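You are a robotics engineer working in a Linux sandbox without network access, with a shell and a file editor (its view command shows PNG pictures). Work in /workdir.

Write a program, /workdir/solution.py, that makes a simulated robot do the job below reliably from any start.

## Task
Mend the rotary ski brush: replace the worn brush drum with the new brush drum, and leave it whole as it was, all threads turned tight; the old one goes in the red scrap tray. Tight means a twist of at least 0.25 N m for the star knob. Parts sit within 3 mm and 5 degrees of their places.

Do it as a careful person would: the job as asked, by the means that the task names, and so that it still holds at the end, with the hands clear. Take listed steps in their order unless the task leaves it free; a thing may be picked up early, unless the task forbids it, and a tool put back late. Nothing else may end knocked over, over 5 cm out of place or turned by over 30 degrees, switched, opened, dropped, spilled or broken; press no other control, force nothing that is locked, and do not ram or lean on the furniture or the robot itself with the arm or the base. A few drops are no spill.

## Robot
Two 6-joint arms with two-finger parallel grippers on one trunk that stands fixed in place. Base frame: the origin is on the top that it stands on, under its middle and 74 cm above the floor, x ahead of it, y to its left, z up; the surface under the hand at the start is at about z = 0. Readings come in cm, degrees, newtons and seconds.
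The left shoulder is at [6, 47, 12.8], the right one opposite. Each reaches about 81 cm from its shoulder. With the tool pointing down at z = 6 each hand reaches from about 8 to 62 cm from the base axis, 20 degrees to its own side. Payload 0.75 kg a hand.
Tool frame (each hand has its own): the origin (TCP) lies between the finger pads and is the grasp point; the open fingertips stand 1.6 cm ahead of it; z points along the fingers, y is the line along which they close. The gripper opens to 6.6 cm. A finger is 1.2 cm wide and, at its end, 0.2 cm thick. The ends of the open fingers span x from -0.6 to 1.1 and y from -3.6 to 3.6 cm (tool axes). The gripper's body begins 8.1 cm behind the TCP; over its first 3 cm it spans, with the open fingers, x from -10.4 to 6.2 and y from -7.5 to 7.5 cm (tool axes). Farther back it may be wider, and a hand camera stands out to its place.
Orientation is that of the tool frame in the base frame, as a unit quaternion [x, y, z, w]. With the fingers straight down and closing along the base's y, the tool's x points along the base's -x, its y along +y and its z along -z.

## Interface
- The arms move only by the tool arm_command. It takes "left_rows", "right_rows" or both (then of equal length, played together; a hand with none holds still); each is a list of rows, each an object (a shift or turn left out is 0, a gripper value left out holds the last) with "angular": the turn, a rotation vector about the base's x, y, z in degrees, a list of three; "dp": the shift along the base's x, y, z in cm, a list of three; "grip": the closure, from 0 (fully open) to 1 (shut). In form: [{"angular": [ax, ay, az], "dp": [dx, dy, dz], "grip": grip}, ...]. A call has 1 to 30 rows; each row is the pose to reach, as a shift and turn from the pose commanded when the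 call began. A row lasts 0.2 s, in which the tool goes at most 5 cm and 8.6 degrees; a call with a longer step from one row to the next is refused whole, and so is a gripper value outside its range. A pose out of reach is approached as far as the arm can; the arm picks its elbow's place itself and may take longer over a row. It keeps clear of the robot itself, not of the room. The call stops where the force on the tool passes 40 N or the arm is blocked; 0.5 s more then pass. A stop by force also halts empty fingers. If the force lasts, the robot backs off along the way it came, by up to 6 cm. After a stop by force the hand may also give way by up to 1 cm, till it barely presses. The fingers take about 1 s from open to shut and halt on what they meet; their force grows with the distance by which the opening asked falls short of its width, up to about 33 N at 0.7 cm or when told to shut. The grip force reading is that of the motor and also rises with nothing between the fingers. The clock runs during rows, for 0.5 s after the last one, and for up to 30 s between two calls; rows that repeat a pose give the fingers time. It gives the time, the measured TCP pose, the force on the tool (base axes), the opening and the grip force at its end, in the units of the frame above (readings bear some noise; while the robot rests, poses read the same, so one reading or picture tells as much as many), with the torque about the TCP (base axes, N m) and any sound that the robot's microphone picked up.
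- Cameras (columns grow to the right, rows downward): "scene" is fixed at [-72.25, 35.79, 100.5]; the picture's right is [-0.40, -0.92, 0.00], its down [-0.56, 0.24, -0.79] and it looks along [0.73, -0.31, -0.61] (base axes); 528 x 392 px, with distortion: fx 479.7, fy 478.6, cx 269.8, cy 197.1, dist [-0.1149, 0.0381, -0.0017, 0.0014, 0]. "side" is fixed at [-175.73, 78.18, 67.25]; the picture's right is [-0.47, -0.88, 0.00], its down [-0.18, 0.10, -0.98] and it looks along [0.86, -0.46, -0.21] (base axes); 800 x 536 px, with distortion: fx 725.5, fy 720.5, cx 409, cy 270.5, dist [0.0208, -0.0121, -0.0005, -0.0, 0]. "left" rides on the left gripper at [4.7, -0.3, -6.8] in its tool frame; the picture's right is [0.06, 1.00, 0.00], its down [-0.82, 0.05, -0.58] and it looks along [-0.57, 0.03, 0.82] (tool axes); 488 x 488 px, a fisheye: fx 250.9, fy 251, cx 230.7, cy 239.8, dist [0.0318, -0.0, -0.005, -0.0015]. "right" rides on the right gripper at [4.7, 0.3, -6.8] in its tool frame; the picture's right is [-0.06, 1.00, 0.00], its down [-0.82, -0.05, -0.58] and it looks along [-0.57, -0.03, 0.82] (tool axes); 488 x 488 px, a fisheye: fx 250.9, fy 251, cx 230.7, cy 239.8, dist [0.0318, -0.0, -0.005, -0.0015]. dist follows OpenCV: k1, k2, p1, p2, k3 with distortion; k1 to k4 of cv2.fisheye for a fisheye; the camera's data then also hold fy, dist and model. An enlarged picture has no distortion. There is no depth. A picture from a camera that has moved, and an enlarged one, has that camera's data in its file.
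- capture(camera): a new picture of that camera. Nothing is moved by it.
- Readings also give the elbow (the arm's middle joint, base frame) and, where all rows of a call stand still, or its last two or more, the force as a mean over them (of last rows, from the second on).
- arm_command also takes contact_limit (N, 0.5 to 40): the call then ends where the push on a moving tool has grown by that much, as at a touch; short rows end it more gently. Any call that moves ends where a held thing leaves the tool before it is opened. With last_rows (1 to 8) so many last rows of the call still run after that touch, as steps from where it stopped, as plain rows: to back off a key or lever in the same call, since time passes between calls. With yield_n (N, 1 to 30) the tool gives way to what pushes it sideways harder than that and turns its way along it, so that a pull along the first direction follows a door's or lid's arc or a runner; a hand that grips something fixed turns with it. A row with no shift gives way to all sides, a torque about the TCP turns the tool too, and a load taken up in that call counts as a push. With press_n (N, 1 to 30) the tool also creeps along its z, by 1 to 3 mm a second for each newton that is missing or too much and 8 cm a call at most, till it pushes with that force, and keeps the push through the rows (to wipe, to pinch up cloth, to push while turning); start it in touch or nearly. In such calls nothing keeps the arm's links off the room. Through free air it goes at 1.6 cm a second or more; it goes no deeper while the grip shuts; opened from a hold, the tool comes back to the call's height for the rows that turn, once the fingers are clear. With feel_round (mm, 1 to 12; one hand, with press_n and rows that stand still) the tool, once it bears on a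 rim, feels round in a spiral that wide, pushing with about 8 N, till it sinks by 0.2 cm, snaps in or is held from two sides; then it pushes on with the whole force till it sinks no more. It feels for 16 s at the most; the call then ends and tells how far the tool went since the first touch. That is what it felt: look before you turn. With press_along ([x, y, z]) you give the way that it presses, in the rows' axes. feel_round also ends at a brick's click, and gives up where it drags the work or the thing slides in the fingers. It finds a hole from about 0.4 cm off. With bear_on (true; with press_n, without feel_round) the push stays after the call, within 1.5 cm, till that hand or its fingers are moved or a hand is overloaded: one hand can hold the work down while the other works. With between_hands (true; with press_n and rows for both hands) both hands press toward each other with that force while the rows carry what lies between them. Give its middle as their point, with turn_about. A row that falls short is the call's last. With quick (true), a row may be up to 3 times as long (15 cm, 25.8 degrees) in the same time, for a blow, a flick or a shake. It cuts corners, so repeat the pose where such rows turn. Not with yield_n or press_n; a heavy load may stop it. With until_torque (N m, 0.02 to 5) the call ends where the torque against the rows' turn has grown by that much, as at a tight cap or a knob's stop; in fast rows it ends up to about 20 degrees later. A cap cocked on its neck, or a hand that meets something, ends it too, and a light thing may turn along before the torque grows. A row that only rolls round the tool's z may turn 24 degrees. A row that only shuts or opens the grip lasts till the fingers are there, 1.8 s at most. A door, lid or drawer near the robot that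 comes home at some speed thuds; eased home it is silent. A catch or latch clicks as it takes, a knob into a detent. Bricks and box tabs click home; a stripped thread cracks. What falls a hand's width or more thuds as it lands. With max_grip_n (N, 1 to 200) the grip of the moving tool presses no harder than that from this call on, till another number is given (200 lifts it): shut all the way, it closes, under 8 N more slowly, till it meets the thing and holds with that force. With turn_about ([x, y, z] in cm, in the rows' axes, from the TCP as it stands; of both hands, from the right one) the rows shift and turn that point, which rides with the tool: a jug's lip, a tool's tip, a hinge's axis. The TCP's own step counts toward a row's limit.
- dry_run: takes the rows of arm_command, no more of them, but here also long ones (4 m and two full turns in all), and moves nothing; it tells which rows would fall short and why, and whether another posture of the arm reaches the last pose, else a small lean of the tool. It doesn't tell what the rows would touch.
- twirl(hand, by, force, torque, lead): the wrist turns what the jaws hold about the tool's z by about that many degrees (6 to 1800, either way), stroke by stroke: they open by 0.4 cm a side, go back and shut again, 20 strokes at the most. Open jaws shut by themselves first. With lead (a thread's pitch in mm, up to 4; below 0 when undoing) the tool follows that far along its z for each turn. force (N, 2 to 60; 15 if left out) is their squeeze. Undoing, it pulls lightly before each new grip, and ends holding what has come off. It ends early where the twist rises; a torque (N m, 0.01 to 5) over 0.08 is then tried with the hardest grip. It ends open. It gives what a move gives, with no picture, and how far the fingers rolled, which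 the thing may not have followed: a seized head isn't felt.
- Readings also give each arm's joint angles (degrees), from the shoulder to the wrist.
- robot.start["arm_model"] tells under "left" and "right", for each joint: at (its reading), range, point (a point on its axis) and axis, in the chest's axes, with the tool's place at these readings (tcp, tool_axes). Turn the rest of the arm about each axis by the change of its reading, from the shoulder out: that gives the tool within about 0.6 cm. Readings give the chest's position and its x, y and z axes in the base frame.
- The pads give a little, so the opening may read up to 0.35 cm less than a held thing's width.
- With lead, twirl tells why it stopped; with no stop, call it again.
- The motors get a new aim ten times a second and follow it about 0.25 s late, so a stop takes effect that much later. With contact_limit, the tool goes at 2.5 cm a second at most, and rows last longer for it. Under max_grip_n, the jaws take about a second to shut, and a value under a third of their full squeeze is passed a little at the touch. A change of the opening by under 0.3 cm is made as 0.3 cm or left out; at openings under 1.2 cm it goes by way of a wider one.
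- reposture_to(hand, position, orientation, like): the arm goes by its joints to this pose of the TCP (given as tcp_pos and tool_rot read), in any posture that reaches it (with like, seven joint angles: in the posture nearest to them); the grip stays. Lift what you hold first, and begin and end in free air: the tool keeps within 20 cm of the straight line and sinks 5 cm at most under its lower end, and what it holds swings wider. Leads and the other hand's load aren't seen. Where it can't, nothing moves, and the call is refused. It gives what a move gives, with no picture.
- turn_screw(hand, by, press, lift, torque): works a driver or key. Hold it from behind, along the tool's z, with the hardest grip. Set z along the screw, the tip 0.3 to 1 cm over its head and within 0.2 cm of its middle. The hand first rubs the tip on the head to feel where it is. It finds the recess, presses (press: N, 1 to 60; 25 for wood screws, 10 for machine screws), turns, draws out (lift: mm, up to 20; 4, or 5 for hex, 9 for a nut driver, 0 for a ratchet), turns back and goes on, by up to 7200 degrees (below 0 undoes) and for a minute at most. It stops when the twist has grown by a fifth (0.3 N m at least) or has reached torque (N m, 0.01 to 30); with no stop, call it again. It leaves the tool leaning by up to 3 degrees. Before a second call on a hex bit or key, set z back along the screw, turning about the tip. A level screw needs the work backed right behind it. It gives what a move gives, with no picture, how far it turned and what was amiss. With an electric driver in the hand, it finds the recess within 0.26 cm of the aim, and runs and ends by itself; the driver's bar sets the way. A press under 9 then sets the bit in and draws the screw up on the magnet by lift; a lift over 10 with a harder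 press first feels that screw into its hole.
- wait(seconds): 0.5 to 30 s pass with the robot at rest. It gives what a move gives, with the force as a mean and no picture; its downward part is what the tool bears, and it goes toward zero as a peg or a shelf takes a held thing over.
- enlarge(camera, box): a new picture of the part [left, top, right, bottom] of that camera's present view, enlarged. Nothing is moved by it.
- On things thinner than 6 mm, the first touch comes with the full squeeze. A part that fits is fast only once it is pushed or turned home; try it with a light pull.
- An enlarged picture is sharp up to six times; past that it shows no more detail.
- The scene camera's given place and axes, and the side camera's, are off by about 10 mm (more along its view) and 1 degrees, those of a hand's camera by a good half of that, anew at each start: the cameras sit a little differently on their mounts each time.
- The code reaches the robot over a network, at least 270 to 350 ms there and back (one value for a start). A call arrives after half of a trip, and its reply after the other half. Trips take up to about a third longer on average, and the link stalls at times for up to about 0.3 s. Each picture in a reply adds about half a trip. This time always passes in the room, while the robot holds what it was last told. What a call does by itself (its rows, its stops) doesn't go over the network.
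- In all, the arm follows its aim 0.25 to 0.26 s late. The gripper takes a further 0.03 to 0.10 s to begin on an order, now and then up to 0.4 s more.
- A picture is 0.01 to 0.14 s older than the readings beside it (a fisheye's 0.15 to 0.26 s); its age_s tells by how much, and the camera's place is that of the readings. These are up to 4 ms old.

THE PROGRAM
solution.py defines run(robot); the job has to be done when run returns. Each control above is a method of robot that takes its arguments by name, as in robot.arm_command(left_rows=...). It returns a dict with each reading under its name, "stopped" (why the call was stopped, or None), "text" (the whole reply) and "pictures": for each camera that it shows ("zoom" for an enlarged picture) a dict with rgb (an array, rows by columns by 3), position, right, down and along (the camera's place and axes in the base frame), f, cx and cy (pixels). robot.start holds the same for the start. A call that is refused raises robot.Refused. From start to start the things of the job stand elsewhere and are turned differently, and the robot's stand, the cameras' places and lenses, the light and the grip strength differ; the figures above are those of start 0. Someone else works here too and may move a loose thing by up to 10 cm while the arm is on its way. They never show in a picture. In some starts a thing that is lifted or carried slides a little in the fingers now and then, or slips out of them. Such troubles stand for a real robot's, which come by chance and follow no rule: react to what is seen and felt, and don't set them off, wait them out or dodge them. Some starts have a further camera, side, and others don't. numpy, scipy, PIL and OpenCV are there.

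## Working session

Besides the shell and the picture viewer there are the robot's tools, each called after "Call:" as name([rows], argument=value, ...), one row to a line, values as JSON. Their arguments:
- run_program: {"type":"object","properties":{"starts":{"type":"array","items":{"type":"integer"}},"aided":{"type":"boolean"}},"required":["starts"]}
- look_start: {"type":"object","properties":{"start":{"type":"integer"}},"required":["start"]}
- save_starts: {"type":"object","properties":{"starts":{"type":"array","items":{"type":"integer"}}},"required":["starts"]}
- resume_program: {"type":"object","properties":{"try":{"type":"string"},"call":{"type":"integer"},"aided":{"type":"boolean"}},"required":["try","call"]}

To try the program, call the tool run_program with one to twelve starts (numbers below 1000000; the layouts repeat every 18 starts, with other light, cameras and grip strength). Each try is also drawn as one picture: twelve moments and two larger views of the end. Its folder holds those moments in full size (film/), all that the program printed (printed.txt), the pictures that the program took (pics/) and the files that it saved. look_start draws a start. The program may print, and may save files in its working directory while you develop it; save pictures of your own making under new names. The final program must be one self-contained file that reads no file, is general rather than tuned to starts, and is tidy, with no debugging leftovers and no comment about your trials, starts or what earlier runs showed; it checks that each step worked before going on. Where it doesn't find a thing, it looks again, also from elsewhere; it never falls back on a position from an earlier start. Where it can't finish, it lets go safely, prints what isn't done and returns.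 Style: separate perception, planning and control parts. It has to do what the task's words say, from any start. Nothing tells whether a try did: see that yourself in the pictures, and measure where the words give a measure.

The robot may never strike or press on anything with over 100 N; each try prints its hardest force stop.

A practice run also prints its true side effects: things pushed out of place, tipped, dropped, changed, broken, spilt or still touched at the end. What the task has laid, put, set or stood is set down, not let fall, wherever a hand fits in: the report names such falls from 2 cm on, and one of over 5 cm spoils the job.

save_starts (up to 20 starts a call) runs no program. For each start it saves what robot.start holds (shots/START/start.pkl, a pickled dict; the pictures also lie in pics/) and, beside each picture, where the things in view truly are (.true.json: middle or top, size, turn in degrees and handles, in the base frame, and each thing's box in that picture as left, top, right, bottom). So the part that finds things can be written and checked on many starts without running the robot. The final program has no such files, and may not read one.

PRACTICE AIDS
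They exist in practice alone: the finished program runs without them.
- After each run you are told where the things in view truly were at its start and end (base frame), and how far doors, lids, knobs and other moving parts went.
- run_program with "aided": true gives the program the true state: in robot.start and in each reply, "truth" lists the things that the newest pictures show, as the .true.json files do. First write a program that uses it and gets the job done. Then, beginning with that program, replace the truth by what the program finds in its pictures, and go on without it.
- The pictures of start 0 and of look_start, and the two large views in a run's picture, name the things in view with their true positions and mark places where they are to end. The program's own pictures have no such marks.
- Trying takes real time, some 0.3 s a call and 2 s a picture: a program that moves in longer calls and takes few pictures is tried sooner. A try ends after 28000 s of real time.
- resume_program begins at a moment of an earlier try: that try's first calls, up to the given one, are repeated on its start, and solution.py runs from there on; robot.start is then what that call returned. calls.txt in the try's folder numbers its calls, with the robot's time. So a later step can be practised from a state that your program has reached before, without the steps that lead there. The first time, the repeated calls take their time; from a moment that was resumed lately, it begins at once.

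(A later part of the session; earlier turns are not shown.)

```bash
cd /workdir; cat src/50_arm.py src/55_calib.py src/60_planning.py
```

```text
# =============================================================================
# Control: the arm and its camera
# =============================================================================

FULL_OPENING = 6.6
WIDTH_LEEWAY = 0.75                                           # how far a held part may read from its width
LIGHT_PULL = 9.0                                              # N as read: over the friction, under the stand's weight
JOINT_SLACK = np.array([0.25, 0.4, 0.5, 0.18, 0.12, 0.22])    # how far friction makes a joint trail its aim
USUAL_SAG = np.array([0, -0.5, -0.5, 0, 0.05, 0])             # how far weight does
JOINT_SCATTER = 0.17                                          # and how unevenly it comes to rest
SHOULDER_RANGE = (-66, 76)                                    # past this the first joint takes the arm into the trunk


class Arm:
    """The right arm. All poses that it takes and gives are true ones, as far as it is calibrated."""

    def __init__(self, robot):
        self.robot = robot
        self.chain = Kinematics(robot.start)
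        self.shoulder = self.chain.points[0]
        self.lowest, self.highest = np.r_[[SHOULDER_RANGE], self.chain.range[1:]].T
        self.joint_offsets = np.zeros(6)
        self.flange = np.eye(4)
        self.load = None                # the part in the jaws
        self.hold = np.eye(4)           # its pose in the tool's axes
        self.read(robot.start)
        self.sag = USUAL_SAG.copy()
        self.sag_doubt = np.full(6, 0.1)
        self.aim = self.joints + self.sag
        self.goal = self.pose
        self.lens = View(robot.start["pictures"]["right"])
        self.stated_mount = inverse(self.chain.forward(self.joints)) @ self.lens.stated
        self.mount = self.stated_mount

    def read(self, reply):
        self.opening = reply["right_grip_width"]
        self.pull = -reply["right_wrist_force"][2]
        self.twist = reply["right_wrist_torque"][2]
        coarse = np.array(reply["right_joint angles"])[self.chain.live]
        tool, jacobian = self.chain.jacobian(coarse)
        self.joints = coarse + np.linalg.pinv(jacobian[:3]) @ (reply["right_tcp_pos"] - tool[:3, 3])

    def pose_at(self, joints):
        return self.chain.forward(joints + self.joint_offsets) @ self.flange

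    @property
    def pose(self):
        return self.pose_at(self.joints)

    @property
    def height(self):
        return self.pose[2, 3]

    def posture(self, target):
        joints = self.chain.posture(target @ inverse(self.flange))
        return None if joints is None else joints - self.joint_offsets

    def within_limits(self, joints):
        return np.clip(joints, self.lowest + 0.8, self.highest - 0.8)

    def joint_path(self, poses):
        path = [self.joints + self.joint_offsets]
        for target in poses:
            path.append(self.chain.solve(target @ inverse(self.flange), path[-1]))
            if path[-1] is None:
                raise Mishap("a pose is out of the arm's reach")
        return np.array(path) - self.joint_offsets

    def sweep(self, origin, target):
        """Poses on the way from origin (left out) to target on which all joints turn evenly."""
        first, last = self.posture(origin), self.posture(target)
        if first is None or last is None:
            raise Mishap("a pose is out of the arm's reach")
        first, last = self.within_limits([first, last])
        way = [self.pose_at(joints) for joints in np.linspace(first, last, 11)]
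        steps = np.array([gap(b, a) for a, b in zip(way, way[1:])]).reshape(-1, 2, 3)
        count = int(np.ceil(10 * (np.linalg.norm(steps, axis=2) / (4, 7)).max() + 1e-6))
        return [self.pose_at(joints) for joints in np.linspace(first, last, count + 1)[1:]]

    def rows(self, stated_poses):
        origin = self.chain.forward(self.aim)
        return [{"dp": way[:3].tolist(), "angular": way[3:].tolist()} for way in (gap(p, origin) for p in stated_poses)]

    def can_take(self, target, run_up):
        """Whether the arm would come to this pose, and a little nearer, without meeting itself.
        It comes from above, and the last bit along its fingers."""
        nearer = moved(target, -0.3 * heading(yaw_toward(target[:3, 3] - self.shoulder)))
        before = nearer @ pose(-run_up * UP)
        high = [at_height(end, max(20, end[2, 3])) for end in (self.pose, before)]
        way = self.within_limits(self.joint_path([high[0], *self.sweep(*high)[::3], high[1], before, nearer])[1:])
        reply = self.robot.dry_run(right_rows=self.rows(self.chain.forward(joints + self.sag) for joints in way))
        return "would fall short" not in reply["text"]

    def play(self, aims, opening=None):
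        """Sets the jaws, then takes the joints' aims through the given ones. Tells whether nothing stopped it."""
        steps = [self.chain.forward(self.aim)]
        for aim in aims:
            steps += line(steps[-1], self.chain.forward(aim), 4.8, 8.4)
        steps = steps[opening is None:]
        stopped = False
        while steps and not stopped:
            batch, steps = steps[:30], steps[30:]
            rows = self.rows(batch)
            if opening is not None:
                rows[0]["grip"] = 1 - min(opening, FULL_OPENING) / FULL_OPENING
            reply = self.robot.arm_command(right_rows=rows)
            self.read(reply)
            self.aim = self.chain.solve(batch[-1], self.joints)
            stopped = bool(reply["stopped"]) or "out of reach" in reply["text"]
        if stopped:
            self.read(self.robot.wait(seconds=1.0))
            self.start_afresh()
        if self.load and self.opening < self.load.width - WIDTH_LEEWAY:
            part, self.load = self.load, None
            raise Mishap(f"the {part.name} slipped out of the fingers")
        return not stopped

    def start_afresh(self):
        """After a call that ended early, the arm is told to stay where it is."""
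        self.aim = self.joints.copy()
        self.sag_doubt += 0.1

    def follow(self, poses, opening=None, free=True):
        """Goes through poses, aiming each joint ahead by as much as it trails.
        From a move through free air it learns how far the joints sag."""
        path = self.within_limits(self.joint_path(poses))
        lead = np.clip(self.aim - self.joints - self.sag, -JOINT_SLACK, JOINT_SLACK)
        aims = []
        for before, after in zip(path, path[1:]):
            share = np.clip(np.abs(after - before) / 0.2, 0, 1)
            lead = lead + share * (np.sign(after - before) * JOINT_SLACK - lead)
            aims.append(after + self.sag + lead)
        self.goal = poses[-1]
        self.sag_doubt += 0.002 + (0.006 * np.ptp(path[:, 1:5], axis=0).max()) ** 2
        if not self.play(aims, opening):
            raise Mishap("the arm was stopped on its way")
        if free:
            telling = np.abs(path[-1] - path[max(-3, -len(path))]) > 0.4
            gain = telling * self.sag_doubt / (self.sag_doubt + JOINT_SCATTER ** 2)
            self.sag += gain * (path[-1] - self.joints)
            self.sag_doubt *= 1 - gain

    def go(self, target, opening=None, free=True):
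        self.follow(line(self.pose, target), opening, free)

    def settle(self, target):
        """Comes down to target till the hand is right over its place."""
        for _ in range(3):
            self.go(moved(target, 0.8 * UP))
            self.go(target)
            if apart(self.pose, target) < 0.12:
                break

    def lower(self, poses):
        """Goes down through poses, one at a time, till it meets something. Tells whether it did."""
        usual = np.clip(self.height - self.goal[2, 3], -0.15, 0.1)
        for target in poses:
            if target[2, 3] < self.height:
                self.follow([target], free=False)
                lag = self.height - target[2, 3]
                if lag > usual + 0.28:
                    return True
                usual += 0.4 * (lag - usual)
        return False

    def ease(self):
        """Stops pressing or pulling."""
        self.go(at_height(self.goal, self.height), free=False)

    def rises(self):
        """Pulls lightly on what the jaws hold. Tells whether that came along; if not, it eases off."""
        start = self.height
        for lift in np.arange(0.3, 2, 0.25):
            self.go(at_height(self.goal, start + lift), free=False)
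            if self.pull > LIGHT_PULL:
                break
            if self.height > start + 0.7:
                return True
        self.go(at_height(self.goal, start), free=False)
        return False

    def feel_for_hole(self):
        self.read(self.robot.arm_command(right_rows=[{}] * 3, press_n=6, press_along=[0, 0, -1], feel_round=5))
        self.start_afresh()
        self.goal = at_height(self.goal, self.height)

    def grip(self, opening):
        self.play([], opening)

    def view(self, picture, through_load=False):
        """A picture of the hand's camera with its true pose, and with the fingers and the load masked."""
        view = View(picture)
        view.joints = self.chain.posture(view.stated @ inverse(self.stated_mount))
        view.tool = self.pose_at(view.joints)
        view.camera = view.tool @ self.mount
        for side in (1, -1):
            view.hide(apply(view.tool, (np.array(FINGER_CORNERS) + (0, self.opening / 2, 0)) * (1, side, 1)))
        if self.load and not through_load:
            view.hide(apply(view.tool @ self.hold, self.load.hull))
        return view

    def look(self):
        return self.view(self.robot.capture(camera="right")["pictures"]["right"])

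    def look_at(self, point, radius, through_load=False):
        """An enlarged picture of the hand's camera that takes in a ball of this radius about point."""
        self.lens.camera = self.pose @ self.mount
        size = np.array(self.lens.rgb.shape[1::-1])
        angle = np.arctan(radius / np.linalg.norm(point - self.lens.camera[:3, 3]))
        half = np.clip(self.lens.picture["f"] * angle, size.min() / 12, size.min() / 2)
        centre = np.clip(self.lens.project(point), half, size - half)
        box = [int(round(v)) for v in (*(centre - half), *(centre + half))]
        return self.view(self.robot.enlarge(camera="right", box=box)["pictures"]["zoom"], through_load)


def calibrate_mount(arm, picture):
    """Finds the camera's true seat on the hand from the fingers in its picture. Tells whether it did."""
    view, fingers = View(picture, arm.stated_mount), finger_outline(arm.opening)
    shifts = grid((1.2, 0.1), (1.2, 0.1), (2.1, 0.15)) @ arm.stated_mount[:3, :3].T
    guess, _ = search_pose(view, fingers, np.eye(4), shifts, blur=1.2)
    found, share = fit_pose(view, fingers, guess, (1, 1, 1, 0.2, 0.2, 0.2), (4, 3, 2))
    arm.mount = inverse(found) @ arm.stated_mount
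    return share > 0.5


def calibrate_joints(arm, sightings):
    """Finds the joints' offsets from sightings (joint readings, pose in the camera's axes) of the stand.
    Gives the stand's pose, or None if the sightings don't agree."""
    first = arm.pose_at(sightings[0][0]) @ arm.mount @ sightings[0][1]
    tip = pose(SHAFT_TIP * UP)
    scatter = np.repeat([0.05, 0.2], 3)

    def unpack(values):
        arm.joint_offsets = np.r_[0, values[:5]]
        arm.flange = nudge(values[5:11])
        return upright(np.r_[first[:2, 3], 0] + values[11:14], yaw_of(first) + values[14])

    def misses(values):
        stand = unpack(values)
        errors = [gap(arm.pose_at(joints) @ arm.mount @ seen @ tip, stand @ tip) for joints, seen in sightings]
        return np.r_[(np.array(errors) / scatter).ravel(),
                     values[:5] / 2.0, values[5:8] / 0.05, values[8:11] / 0.5, values[13] / 0.15]

    result = least_squares(misses, np.zeros(15), loss="soft_l1", f_scale=2.0)
    stand = unpack(result.x)
    worst = np.abs(result.fun[:6 * len(sightings)]).reshape(-1, 6).max(1)
    return stand if (worst < 4).sum() >= 4 else None


# =============================================================================
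# Planning: where the hand has room
# =============================================================================

LEAN = 42                       # puts the camera over the part and keeps the shoulder off the trunk
USUAL_SIDE = -86                # where the wrist best lies, counted from the direction away from the shoulder
USUAL_REACH = 32.0
FINGERTIP_SETBACK = 1.6         # standing back this far, the hand holds a part with its very tips
RUN_UP = 4.0                    # to pinch a part, the hand goes this far along its fingers
FINGERTIP = np.array([0.24, 0, 1.6])
HAND_BALLS = np.array([         # x, y, z in tool axes, and radius
    (0.2, 3.4, 0.9, 0.7), (0.2, -3.4, 0.9, 0.7), (0.0, 3.9, -1.5, 1.4), (0.0, -3.9, -1.5, 1.4),
    (0.0, 4.2, -4.7, 2.2), (0.0, -4.2, -4.7, 2.2), (0.0, 5.0, -9.8, 2.8), (0.0, -5.0, -9.8, 2.8),
    (-9.3, 1.0, -10.6, 1.5), (-9.3, -1.0, -10.6, 1.5), (-7.5, 0.0, -13.0, 3.2), (-5.0, 0.0, -10.5, 2.4),
    (5.0, 0.0, -9.0, 3.2), (0.0, 0.0, -11.0, 3.5), (0.0, 0.0, -16.0, 4.5), (0.0, 0.0, -21.0, 5.5),
])


def hand_pose(position, azimuth, lean=LEAN):
    return pose(position, leaning(azimuth, lean))


def azimuth_of(tool):
    """The direction in which the wrist lies, seen from the TCP."""
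    return np.degrees(np.arctan2(-tool[0, 1], tool[1, 1]))


def over_top(tool):
    """How far the hand stays over the top, apart from its fingertips; 0 if they don't."""
    heights = apply(tool, HAND_BALLS[:, :3])[:, 2] - HAND_BALLS[:, 3]
    return heights[2:].min() * (heights[:2].min() > 0)


@dataclass
class Pinch:
    """A way to hold a part by the fingertips, so that a turn of the wrist brings it into another form."""
    tool: np.ndarray        # the hand's pose, in the axes of the part's place
    form: Part
    hold: np.ndarray        # the pose of that form in the tool's axes
    merit: float


@functools.lru_cache(maxsize=None)
def pinches(part):
    """The pinches that stand a part up, or at least lay it on its side, from the best down."""
    height, depth, least, most = part.pinch
    options = []
    for azimuth, lean in itertools.product(range(0, 360, 30), range(least, most + 1, 10)):
        hand = hand_pose(height * UP, azimuth, lean) @ pose(depth * UP - FINGERTIP)
        form = next((form for form in forms_of(part)[:2] if over_top(form.lie @ hand) > 0.5), None)
        for turn in range(0, 360, part.period if part.fallen else 360):
            tool = upright((0, 0, 0), turn) @ part.lie @ hand
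            if form and over_top(tool) > 0.5 and abs(tool[2, 1]) < 0.9:
                last = form.lie @ hand
                merit = (min(over_top(tool), 2) + min(over_top(last), 2) - 4 * abs(tool[2, 1]) - 8 * abs(last[2, 1])
                         - 6 * last[2, 2] - 15 * form.fallen - 4 * (turn == part.period == 180))
                options.append(Pinch(tool, form, inverse(last), merit))
    return sorted(options, key=lambda pinch: -pinch.merit)


def grasp_pose(part, place, azimuth, setback=None):
    setback = part.setback if setback is None else setback
    return hand_pose(place[:3, 3] + part.grasp * UP + setback * heading(azimuth), azimuth)


def putting(hold, position, azimuth):
    """The hand's pose that stands a held part upright at position, with the wrist toward azimuth."""
    tool = pose(position) @ inverse(hold)
    return swung(tool, position, azimuth - azimuth_of(tool))


class Planner:
    """Chooses poses and ways for the hand among the things on the table."""

    def __init__(self, arm, table):
        self.arm = arm
        self.table = table
        self.latest = np.eye(4)         # the last pose chosen
        self.unlucky = []               # chosen poses on which a mishap followed

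    def clearance(self, tool, ignore=()):
        """The least gap between the hand and anything else."""
        return float((self.table.distance(apply(tool, HAND_BALLS[:, :3]), ignore) - HAND_BALLS[:, 3]).min())

    def room(self, tool):
        """The same for the hand with what it carries."""
        room = self.clearance(tool)
        if self.arm.load:
            hull = apply(tool @ self.arm.hold, self.arm.load.hull)
            room = min(room, self.table.distance(hull).min(), hull[:, 2].min())
        return room

    def freedom(self, tool):
        """How many degrees the joints stay from their limits in this pose."""
        joints = self.arm.posture(tool)
        return -np.inf if joints is None else min(*(joints - self.arm.lowest), *(self.arm.highest - joints))

    def outward(self, place):
        return yaw_toward(place[:3, 3] - self.arm.shoulder)

    def comfort(self, tool, ignore=()):
        """How well the hand can work in this pose and come down to it; minus infinity if not at all."""
        clearance = self.clearance(tool, ignore)
        if clearance < -1:
            return -np.inf
        freedom = min(self.freedom(tool), self.freedom(at_height(tool, 24)))
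        if freedom < 1:
            return -np.inf
        unusual = abs(wrap(azimuth_of(tool) - self.outward(tool) - USUAL_SIDE))
        return min(clearance, 4) - 3 * max(0, 1.5 - clearance) + 0.2 * min(freedom, 10) - 0.012 * unusual

    def azimuths(self, place, yaw=0.0, step=0):
        """The directions to consider for the wrist at a place, at whole steps from yaw."""
        outward = self.outward(place)
        return [outward + side for side in wrap(np.arange(0, 360, step or 10) + yaw - outward) if side < 35]

    def choose(self, tools, merits, purpose, run_up=0.0, results=None):
        """The best of some poses among those that the arm can take, or the result that goes with it."""
        merits = [merit - 1.5 * sum(alike(tool, old) for old in self.unlucky) for tool, merit in zip(tools, merits)]
        for k in np.argsort(merits)[::-1]:
            if np.isfinite(merits[k]) and self.arm.can_take(tools[k], run_up):
                self.latest = tools[k]
                return (results or tools)[k]
        raise NoRoom(f"the hand has no room to {purpose}")

    def seatings(self, part, hold):
        """The hand's poses in which a part, held like this, sits on the shaft."""
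        seat = self.table.seat(part)
        azimuths = self.azimuths(seat, azimuth_of(seat @ inverse(hold)), part.key)
        return [putting(hold, seat[:3, 3], azimuth) for azimuth in azimuths]

    def seating(self, part, hold):
        tools = self.seatings(part, hold)
        return self.choose(tools, [self.comfort(tool, [STAND]) for tool in tools], f"fit the {part.name}")

    def taking_off(self, part):
        tools = [grasp_pose(part, self.table.seat(part), azimuth) for azimuth in self.azimuths(self.table.seat(part))]
        return self.choose(tools, [self.comfort(tool, [STAND]) for tool in tools], f"take off the {part.name}")

    def grasps(self, part, place):
        """The ways to pick a part up, and their merits. They allow for how it will have to sit on the shaft."""
        tools, merits = [], []
        for azimuth in self.azimuths(place, yaw_of(place), part.flats):
            for share in (0, 0.5, 1):
                tool = grasp_pose(part, place, azimuth, part.setback + share * (FINGERTIP_SETBACK - part.setback))
                merit = self.comfort(tool, [part]) - 3 * share
                if part.key and np.isfinite(merit):
                    merit += max([-10] + [self.comfort(end, [STAND]) for end in self.seatings(part, inverse(tool) @ place)])
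                tools.append(tool)
                merits.append(merit)
        return tools, merits

    def picking_up(self, part):
        return self.choose(*self.grasps(part, self.table.places[part]), f"pick up the {part.name}")

    def pinching(self, part):
        """The best pinch for a part where it now is."""
        tools = [self.table.places[part] @ pinch.tool for pinch in pinches(part)]
        merits = [pinch.merit + min(self.comfort(tool @ pose(-back * UP), [part]) for back in (0, RUN_UP))
                  for tool, pinch in zip(tools, pinches(part))]
        return self.choose(tools, merits, f"pinch the {part.name}", RUN_UP, pinches(part))

    def strokes(self, middle_of_knob):
        """The middle azimuth and the lean with which the hand best swings through a sixth of a turn."""
        for lean in (LEAN, LEAN + 4, LEAN + 8):
            middles = self.azimuths(pose(middle_of_knob), step=5)
            comforts = [self.comfort(hand_pose(middle_of_knob, azimuth, lean), [STAND]) for azimuth in sorted(middles)]
            merits = np.lib.stride_tricks.sliding_window_view(comforts, 13).min(1)
            if np.isfinite(merits.max()):
                return sorted(middles)[6 + merits.argmax()], lean
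        raise Mishap("the hand has no room to turn the knob")

    def tray_poses(self, hold):
        floor = at_height(self.table.places[TRAY], TRAY_FLOOR)
        tools = [putting(hold, floor[:3, 3], azimuth) for azimuth in self.azimuths(floor)]
        return tools, [self.comfort(tool, forms_of(WORN_DRUM)) for tool in tools]

    def reserved(self):
        """Hand poses that are still to come, so that nothing gets put in their way."""
        table = self.table
        tools = [self.best(*self.tray_poses(inverse(grasp_pose(WORN_DRUM, np.eye(4), 0))))]
        tools += [self.best(*self.grasps(NEW_DRUM, table.places[NEW_DRUM]))] if NEW_DRUM in table.places else []
        stand = table.seat(NEW_DRUM)
        return tools + [grasp_pose(NEW_DRUM, stand, self.outward(stand) + USUAL_SIDE + turn) for turn in (-30, 0, 30)]

    @staticmethod
    def best(tools, merits):
        return tools[int(np.argmax(merits))]

    def free_spots(self, part):
        """Points on the bare top where a part is in nobody's way, and the merit of each."""
        table = self.table
        spots = table.cells[::2, ::2].reshape(-1, 3)
        spots = spots[(look_up(signed_distance(table.free), spots) < -part.radius - 2) & (table.grounded(spots)[:, 2] == 0)]
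        hands = np.concatenate([np.c_[apply(tool, HAND_BALLS[:, :3]), HAND_BALLS[:, 3]] for tool in self.reserved()])
        aside = np.linalg.norm(spots[:, None, :2] - hands[:, :2], axis=2) - part.radius
        spare = (column_distance(aside, hands[:, 2] - part.size[3]) - hands[:, 3]).min(1)
        spare = np.minimum(spare, table.distance(spots) - part.radius - 1)
        reach = np.linalg.norm(spots - self.arm.shoulder * (1, 1, 0), axis=1)
        way = np.linalg.norm(spots - table.places[STAND][:3, 3], axis=1)
        merits = np.minimum(spare, 4) - 0.15 * np.abs(reach - USUAL_REACH) - 0.02 * way
        return spots[spare > 1], merits[spare > 1]

    def ease_of_grasp(self, part, place):
        """How much harder than usual it would be to take a part up again from a place."""
        if part.fallen:
            tools = [place @ pinch.tool for pinch in pinches(part)[:4] if not pinch.form.fallen]
        else:
            tools = [grasp_pose(part, place, self.outward(place) + USUAL_SIDE)]
        return min(0, max(map(self.comfort, tools)) - 3)

    def parking(self, part, hold):
        """The hand's pose that sets a held part down out of the way, turned so that it is easy to fit again."""
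        stand = self.table.places[STAND]
        natural = azimuth_of(stand @ inverse(hold)) - self.outward(stand) if part.key == 360 else USUAL_SIDE
        options = []
        for spot, merit in zip(*self.free_spots(part)):
            for side in USUAL_SIDE + np.arange(-80, 81, 20):
                tool = putting(hold, spot, self.outward(pose(spot)) + side)
                options.append((tool, merit - (0.05 if part.key == 360 else 0.01) * abs(wrap(side - natural))))
        options.sort(key=lambda option: -option[1] - min(self.clearance(option[0]), 4))
        rated = ((tool, merit + self.comfort(tool) + self.ease_of_grasp(part, tool @ hold)) for tool, merit in options)
        options = list(itertools.islice((option for option in rated if np.isfinite(option[1])), 60))
        return self.choose([tool for tool, _ in options], [merit for _, merit in options], f"set the {part.name} down")

    def viewpoint(self, target, back, height):
        """A pose at least this high over the top, and so far back from target, from which the camera sees it."""
        options = list(itertools.product({height, max(height, OVER_ALL)}, (back, back + 6), self.azimuths(target, step=20)))
        tools = [hand_pose(np.r_[target[:2, 3], level] + far * heading(azimuth), azimuth) for level, far, azimuth in options]
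        merits = [self.comfort(tool) + min(self.room(tool), 2) - 0.1 * level - far for tool, (level, far, _) in zip(tools, options)]
        return self.choose(tools, merits, "look")

    def route(self, target):
        """The lowest clear way to target: up, across and down."""
        start = self.arm.pose
        if apart(start, target) < 0.5 and abs(wrap(azimuth_of(start) - azimuth_of(target))) < 5:
            return line(start, target)
        enough = min(2.5, *(self.room(at_height(end, 42)) - 0.5 for end in (start, target)))
        best, best_room = None, -1.0
        for height in np.arange(min(start[2, 3], target[2, 3]), 42, 2.0):
            ends = [at_height(end, max(height, end[2, 3])) for end in (start, target)]
            if min(map(self.freedom, ends)) > (-1 if best else -20):
                across = self.arm.sweep(*ends)
                room = min(map(self.room, across))
                if room > best_room + 0.3 or room >= enough:
                    best, best_room = line(start, ends[0]) + across + line(ends[1], target), room
                if room >= enough:
                    break
        if best is None:
            raise Mishap("there is no clear way for the hand")
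        return best
```

```bash
cd /workdir; sed -n 1,300p src/70_job.py
```

```text
# =============================================================================
# Control: looking about
# =============================================================================

SURVEY = (((38, -40, 32), -90), ((33, -22, 32), -70), ((15, -22, 30), -30))         # TCP, azimuth of the wrist
WIDER_SURVEY = (((22, -8, 32), -40), ((48, -22, 32), -110), ((42, -52, 32), -110), ((24, -36, 32), -60))
STATIONS = ((0, 24, 0, 38), (6, 21, -56, 35), (0, 18, -31, 42), (12, 22, -10, 42),  # how far back, height,
            (6, 19, 0, 20), (0, 19, 0, 55), (0, 18, 29, 42), (0, 18, 0, 38))        # swing of the wrist, lean


class Scout:
    """Takes the camera to things and keeps the table's record of them true."""

    def __init__(self, arm, table, planner):
        self.arm, self.table, self.planner = arm, table, planner
        self.pictures = [arm.lens.picture]
        self.calibrated = False
        self.stand_in_doubt = False

    def travel(self, target, opening=None):
        self.arm.follow(self.planner.route(target), opening)

    def tour(self, stops):
        for position, azimuth in stops:
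            self.travel(hand_pose(position, azimuth, 35))
            yield self.arm.look()

    def close_up(self, thing, place, reach):
        return self.arm.look_at(apply(place, thing.face * UP), thing.radius + reach + 0.3)

    def sight(self, thing, place, **leeway):
        """The thing's pose as it is seen from here, near place, or None."""
        return sight(self.close_up(thing, place, leeway["reach"]), thing, place, **leeway)

    def get_bearings(self):
        """Maps the top, finds the things on it, and calibrates the arm against the brush."""
        if not (calibrate_mount(self.arm, self.pictures[0]) or calibrate_mount(self.arm, self.arm.look().picture)):
            self.arm.mount = self.arm.stated_mount
        self.pictures += [view.picture for view in self.tour(SURVEY if len(self.pictures) == 1 else WIDER_SURVEY)]
        self.table.places.clear()
        places = self.read_survey(STAND, NEW_DRUM, TRAY)[STAND]
        self.record(STAND, self.confirm([WHOLE_BRUSH], places[:3], reach=6, rise=1.6, turn=12, tilt=(5, 5))[1])
        self.record(STAND, plumbed(self.table.places[STAND], SHAFT_TIP))
        self.table.map_clutter()
        self.calibrate()
        for thing, places in self.read_survey(NEW_DRUM, TRAY).items():
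            self.record(thing, self.confirm([thing], places[:3], reach=2.5, turn=12)[1])
        self.table.map_clutter()
        self.calibrated = True

    def read_survey(self, *things):
        """Maps the top with each thing at its most likely place. Gives all the likely places of each."""
        views, places = [self.arm.view(picture) for picture in self.pictures], {}
        self.table.map_bare(views)
        for thing in things:
            places[thing] = likely_places(self.looks_of(thing)[:1], views, self.table)
            self.record(thing, next(iter(places[thing]), None))
        self.table.map_clutter()
        return places

    def confirm(self, forms, places, height=OVER_ALL, **leeway):
        """Has a close look at each place till it sees one of these forms. Gives that form and its pose, or None twice."""
        for place in places:
            try:
                viewpoint = self.planner.viewpoint(place, back=16 if self.arm.load else 4, height=height)
            except NoRoom:
                continue
            self.travel(viewpoint)
            view = self.close_up(max(forms, key=lambda form: form.radius), place, leeway["reach"])
            form, seen = identify(view, forms, place, **leeway)
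            if seen is not None:
                return form, seen
        return None, None

    def looks_of(self, thing):
        return [WHOLE_BRUSH] if thing is STAND and GUARD in self.table.stack else forms_of(thing)

    def record(self, thing, place):
        if place is None:
            raise Mishap(f"the {thing.name} is not to be seen")
        self.table.places[thing] = place

    def calibrate(self):
        arm, planner, brush, sightings = self.arm, self.planner, self.table.places[STAND], []
        middle = azimuth_of(planner.viewpoint(brush, back=0, height=20))
        for back, height, swing, lean in STATIONS:
            stations = [hand_pose(brush[:3, 3] + height * UP + far * heading(middle + swing), middle + swing, lean)
                        for far in back + np.array([0, 1.5, 3, 5])]
            for station in [tool for tool in stations if planner.freedom(tool) > 1 and planner.room(tool) > 0][:1]:
                self.travel(station)
                view = arm.look_at(apply(brush, 6 * UP), 10.5)
                seen = sight(view, WHOLE_BRUSH, brush, reach=3, rise=1.6, turn=6, tilt=(5, 5))
                if seen is not None:
                    sightings.append((view.joints, inverse(view.camera) @ seen))
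                    brush = plumbed(seen, SHAFT_TIP)
        self.record(STAND, calibrate_joints(arm, sightings) if len(sightings) >= 4 else None)

    def search(self, thing):
        """Looks for a thing that is not where it was, and may have fallen over: from above that place, then from all over."""
        table, forms, loose = self.table, self.looks_of(thing), thing not in (STAND, TRAY)
        last, tried = table.places[thing], []
        self.travel(self.planner.viewpoint(last, back=10 * bool(self.arm.load), height=OVER_ALL))
        if loose:
            del table.places[thing]
        for view in itertools.chain([self.arm.look()], self.tour(SURVEY + WIDER_SURVEY)):
            places = [place for place in likely_places(forms, [view], table) if all(apart(place, old) > 3 for old in tried)]
            places = sorted(places, key=lambda place: apart(place, last) > 14)[:3]
            tried += places
            places = [pose(table.grounded(place[:3, 3]), place[:3, :3]) if loose else place for place in places]
            form, seen = self.confirm(forms, places, height=22, reach=2.5, rise=0.8 * loose, turn=180 if loose else 12)
            if seen is not None:
                # The plate keeps its front, and a drum topples with its top away from where it fell.
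                front = yaw_toward(seen[:3, 3] - last[:3, 3]) if loose else yaw_of(last)
                turned_back = form.period == 180 and abs(wrap(yaw_of(seen) - front)) > 90
                return self.record(form if loose else thing, moved(seen, turn=180 * turned_back * UP))
        self.record(thing, None)

    def refresh(self, thing, **leeway):
        """Brings the record of a thing up to date. Tells whether it was about where it had been."""
        place = self.table.places[thing]
        seen = self.sight(thing, place, reach=2.2, **leeway)
        if seen is None:
            self.search(thing)
            if thing not in self.table.places:
                raise Mishap(f"the {thing.name} has tipped")
            return False
        self.record(thing, seen)
        return apart(seen, place) < 1.2 and abs(wrap(yaw_of(seen) - yaw_of(place), thing.period or 360)) < 8

    def look_past_load(self, thing):
        height = max(20, 15 + self.arm.load.grasp)
        self.travel(self.planner.viewpoint(self.table.places[thing], back=16, height=height))

    def check_stand(self):
        """With a part in the hand, sees that the stand is still in its place, unless a doubt has just been settled."""
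        if self.stand_in_doubt:
            self.stand_in_doubt = False
            return
        stack = self.table.stack
        top, place = (stack[-1], self.table.seat(stack[-1])) if stack else (STAND, self.table.places[STAND])
        self.look_past_load(STAND)
        seen = self.sight(top, place, reach=1.5, turn=12)
        self.stand_in_doubt = seen is None or apart(seen, place) > 0.8
        if self.stand_in_doubt:
            raise Mishap("the stand is not seen where it was")

    def inspect(self, thing, height=18.5, rise=0.0):
        """Measures a thing from right above it."""
        for _ in range(4):
            self.travel(self.planner.viewpoint(self.table.places[thing], back=0, height=height), FULL_OPENING)
            if self.refresh(thing, turn=12, rise=rise):
                return
        raise Mishap(f"the {thing.name} cannot be measured")

    def seated(self, part):
        """The part's pose on the shaft, or None if it is not seen in its seat."""
        self.inspect(STAND)
        seat = moved(self.table.seat(part), THREAD / 2 * (part is KNOB) * UP)
        view = self.close_up(part, seat, 0.5)
        for reach, rise in ((0.5, 0.8), (0.15, 0)):
            seen = sight(view, part, seat, reach=reach, rise=rise)
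            if seen is not None and apart(seen, seat) < 0.4 and abs(seen[2, 3] - seat[2, 3]) < 0.8:
                return seen
        return None

    def approach(self, part):
        """Brings the hand over a part on the top, till it sees it there. Gives the pose to grasp it in."""
        for _ in range(6):
            place, tool = self.table.places[part], self.planner.picking_up(part)
            self.travel(moved(tool, 4.5 * UP), FULL_OPENING)
            if self.refresh(part, rise=0.8):
                return self.table.places[part] @ inverse(place) @ tool
        raise Mishap(f"the {part.name} cannot be made out")

    def measure_hold(self):
        """Sees how the part now sits in the fingers, for it may have slid. Tells whether it could be seen."""
        arm, part = self.arm, self.arm.load
        view = arm.look_at(apply(arm.pose @ arm.hold, part.face * UP), part.radius + 1, through_load=True)
        seen = sight(view, part, view.tool @ arm.hold, reach=0.8, rise=1.2, tilt=(5 * (part.face > 5), 0))
        if seen is not None:
            arm.hold = inverse(view.tool) @ seen
        return seen is not None


# =============================================================================
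# Control: handling the parts
# =============================================================================

class Handler:
    """Takes parts off the shaft or the top, and puts them there."""

    def __init__(self, scout):
        self.scout, self.arm, self.table, self.planner = scout, scout.arm, scout.table, scout.planner

    def grasp(self, part, place, tool, side=UP):
        """Comes straight to this pose from that side, takes hold of the part at place and lifts it a little."""
        arm = self.arm
        arm.go(moved(tool, 2.6 * side), part.width + 2.2)
        if arm.lower([moved(tool, far * side) for far in (1.5, 0.7, 0)]) and arm.height > tool[2, 3] + 0.6:
            raise Mishap(f"the fingers met something over the {part.name}")
        arm.grip(0)
        if abs(arm.opening - part.width) > WIDTH_LEEWAY:
            raise Mishap(f"the fingers missed the {part.name}")
        self.lift(part, place)

    def lift(self, part, place):
        arm = self.arm
        arm.load, arm.hold = part, inverse(arm.pose) @ place
        self.table.forget(part)
        arm.go(moved(arm.goal, 1.5 * UP))

    def lift_over_shaft(self):
        foot = (self.arm.pose @ self.arm.hold)[2, 3]
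        self.arm.go(moved(self.arm.goal, max(0, SHAFT_TIP + 2 - foot) * UP))

    def take_off(self, part):
        seen = self.scout.seated(part)
        if seen is None:
            self.table.forget(part)
            raise Mishap(f"the {part.name} is not seen on the shaft")
        tool = self.planner.taking_off(part)
        self.scout.travel(at_height(tool, max(tool[2, 3] + 3, SHAFT_TIP + 2)))
        self.grasp(part, upright(self.table.seat(part)[:3, 3], yaw_of(seen)), tool)
        self.lift_over_shaft()

    def pick_up(self, part):
        self.stand_up(part)
        try:
            tool = self.scout.approach(part)
        except NoRoom:
            self.rearrange(part)
            raise
        self.grasp(part, self.table.places[part], tool)

    def stand_up(self, part):
        """Sets a part on its foot if it has fallen over. That may take more than one go."""
        for _ in range(4):
            if not self.table.form_of(part).fallen:
                return
            self.rearrange(self.table.form_of(part))
        raise Mishap(f"the {part.name} does not stand")

    def rearrange(self, part):
        """Takes a part by the fingertips, however it lies, and sets it down in free space."""
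        self.scout.inspect(part, height=12, rise=0.8)
        pinch = self.planner.pinching(part)
        tool = self.table.places[part] @ pinch.tool
        self.scout.travel(tool @ pose(-RUN_UP * UP), part.width + 2.2)
        self.grasp(pinch.form, tool @ pinch.hold, tool, side=-tool[:3, 2])
        self.arm.go(at_height(self.arm.goal, 14))
        self.park()

    def let_go(self):
        arm, part = self.arm, self.arm.load
        arm.ease()
        arm.load = None
        arm.go(moved(arm.goal, 4.5 * UP), part.width + 1.1)

    def set_down(self, tool):
        """Stands the held part where it would be with the hand in this pose, feeling for the ground."""
        arm, part = self.arm, self.arm.load
        position = (tool @ arm.hold)[:3, 3]
        self.scout.travel(moved(tool, 3 * UP))
        self.scout.measure_hold()
        tool = putting(arm.hold, position, azimuth_of(tool))
        arm.go(moved(tool, 1.4 * UP))
        if not arm.lower(line(arm.goal, moved(tool, -1.8 * UP), 0.4)):
            raise Mishap(f"there is nothing under the {part.name}")
        place = arm.pose @ arm.hold
        self.table.places[part] = upright(place[:3, 3], yaw_of(place))
        self.let_go()
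        self.scout.refresh(part, rise=0.8)

    def park(self):
        self.set_down(self.planner.parking(self.arm.load, self.arm.hold))

    def hover_over_shaft(self, tool):
        """Holds the part's bore just over the shaft. Gives the hand's pose with the part in its seat."""
        arm, part = self.arm, self.arm.load
        self.scout.check_stand()
        self.scout.travel(moved(tool, (SHAFT_TIP + 2 - part.seat) * UP))
        if not self.scout.measure_hold():
            raise Mishap(f"the {part.name} sits badly in the fingers")
        if part.key:
            tool = min(self.planner.seatings(part, arm.hold), key=lambda end: abs(wrap(azimuth_of(end) - azimuth_of(tool))))
        else:
            tool = putting(arm.hold, self.table.seat(part)[:3, 3], azimuth_of(tool))
        if self.planner.freedom(tool) < 0.5:
            raise Mishap(f"the {part.name} sits too crookedly in the fingers")
        arm.settle(moved(tool, (SHAFT_TIP + 0.5 - part.seat - part.bore) * UP))
        return tool

    def put_on(self):
        """Slides the held part down the shaft to its seat."""
        arm, part = self.arm, self.arm.load
        tool = self.hover_over_shaft(self.planner.seating(part, arm.hold))
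        entered = moved(tool, (SHAFT_TIP - 0.7 - part.seat - part.bore) * UP)
        near = moved(tool, 0.8 * UP)
        way = line(arm.goal, entered, 0.41) + line(entered, near, 1.0) + line(near, moved(tool, -1.2 * UP), 0.41)
        for _ in range(3):
```

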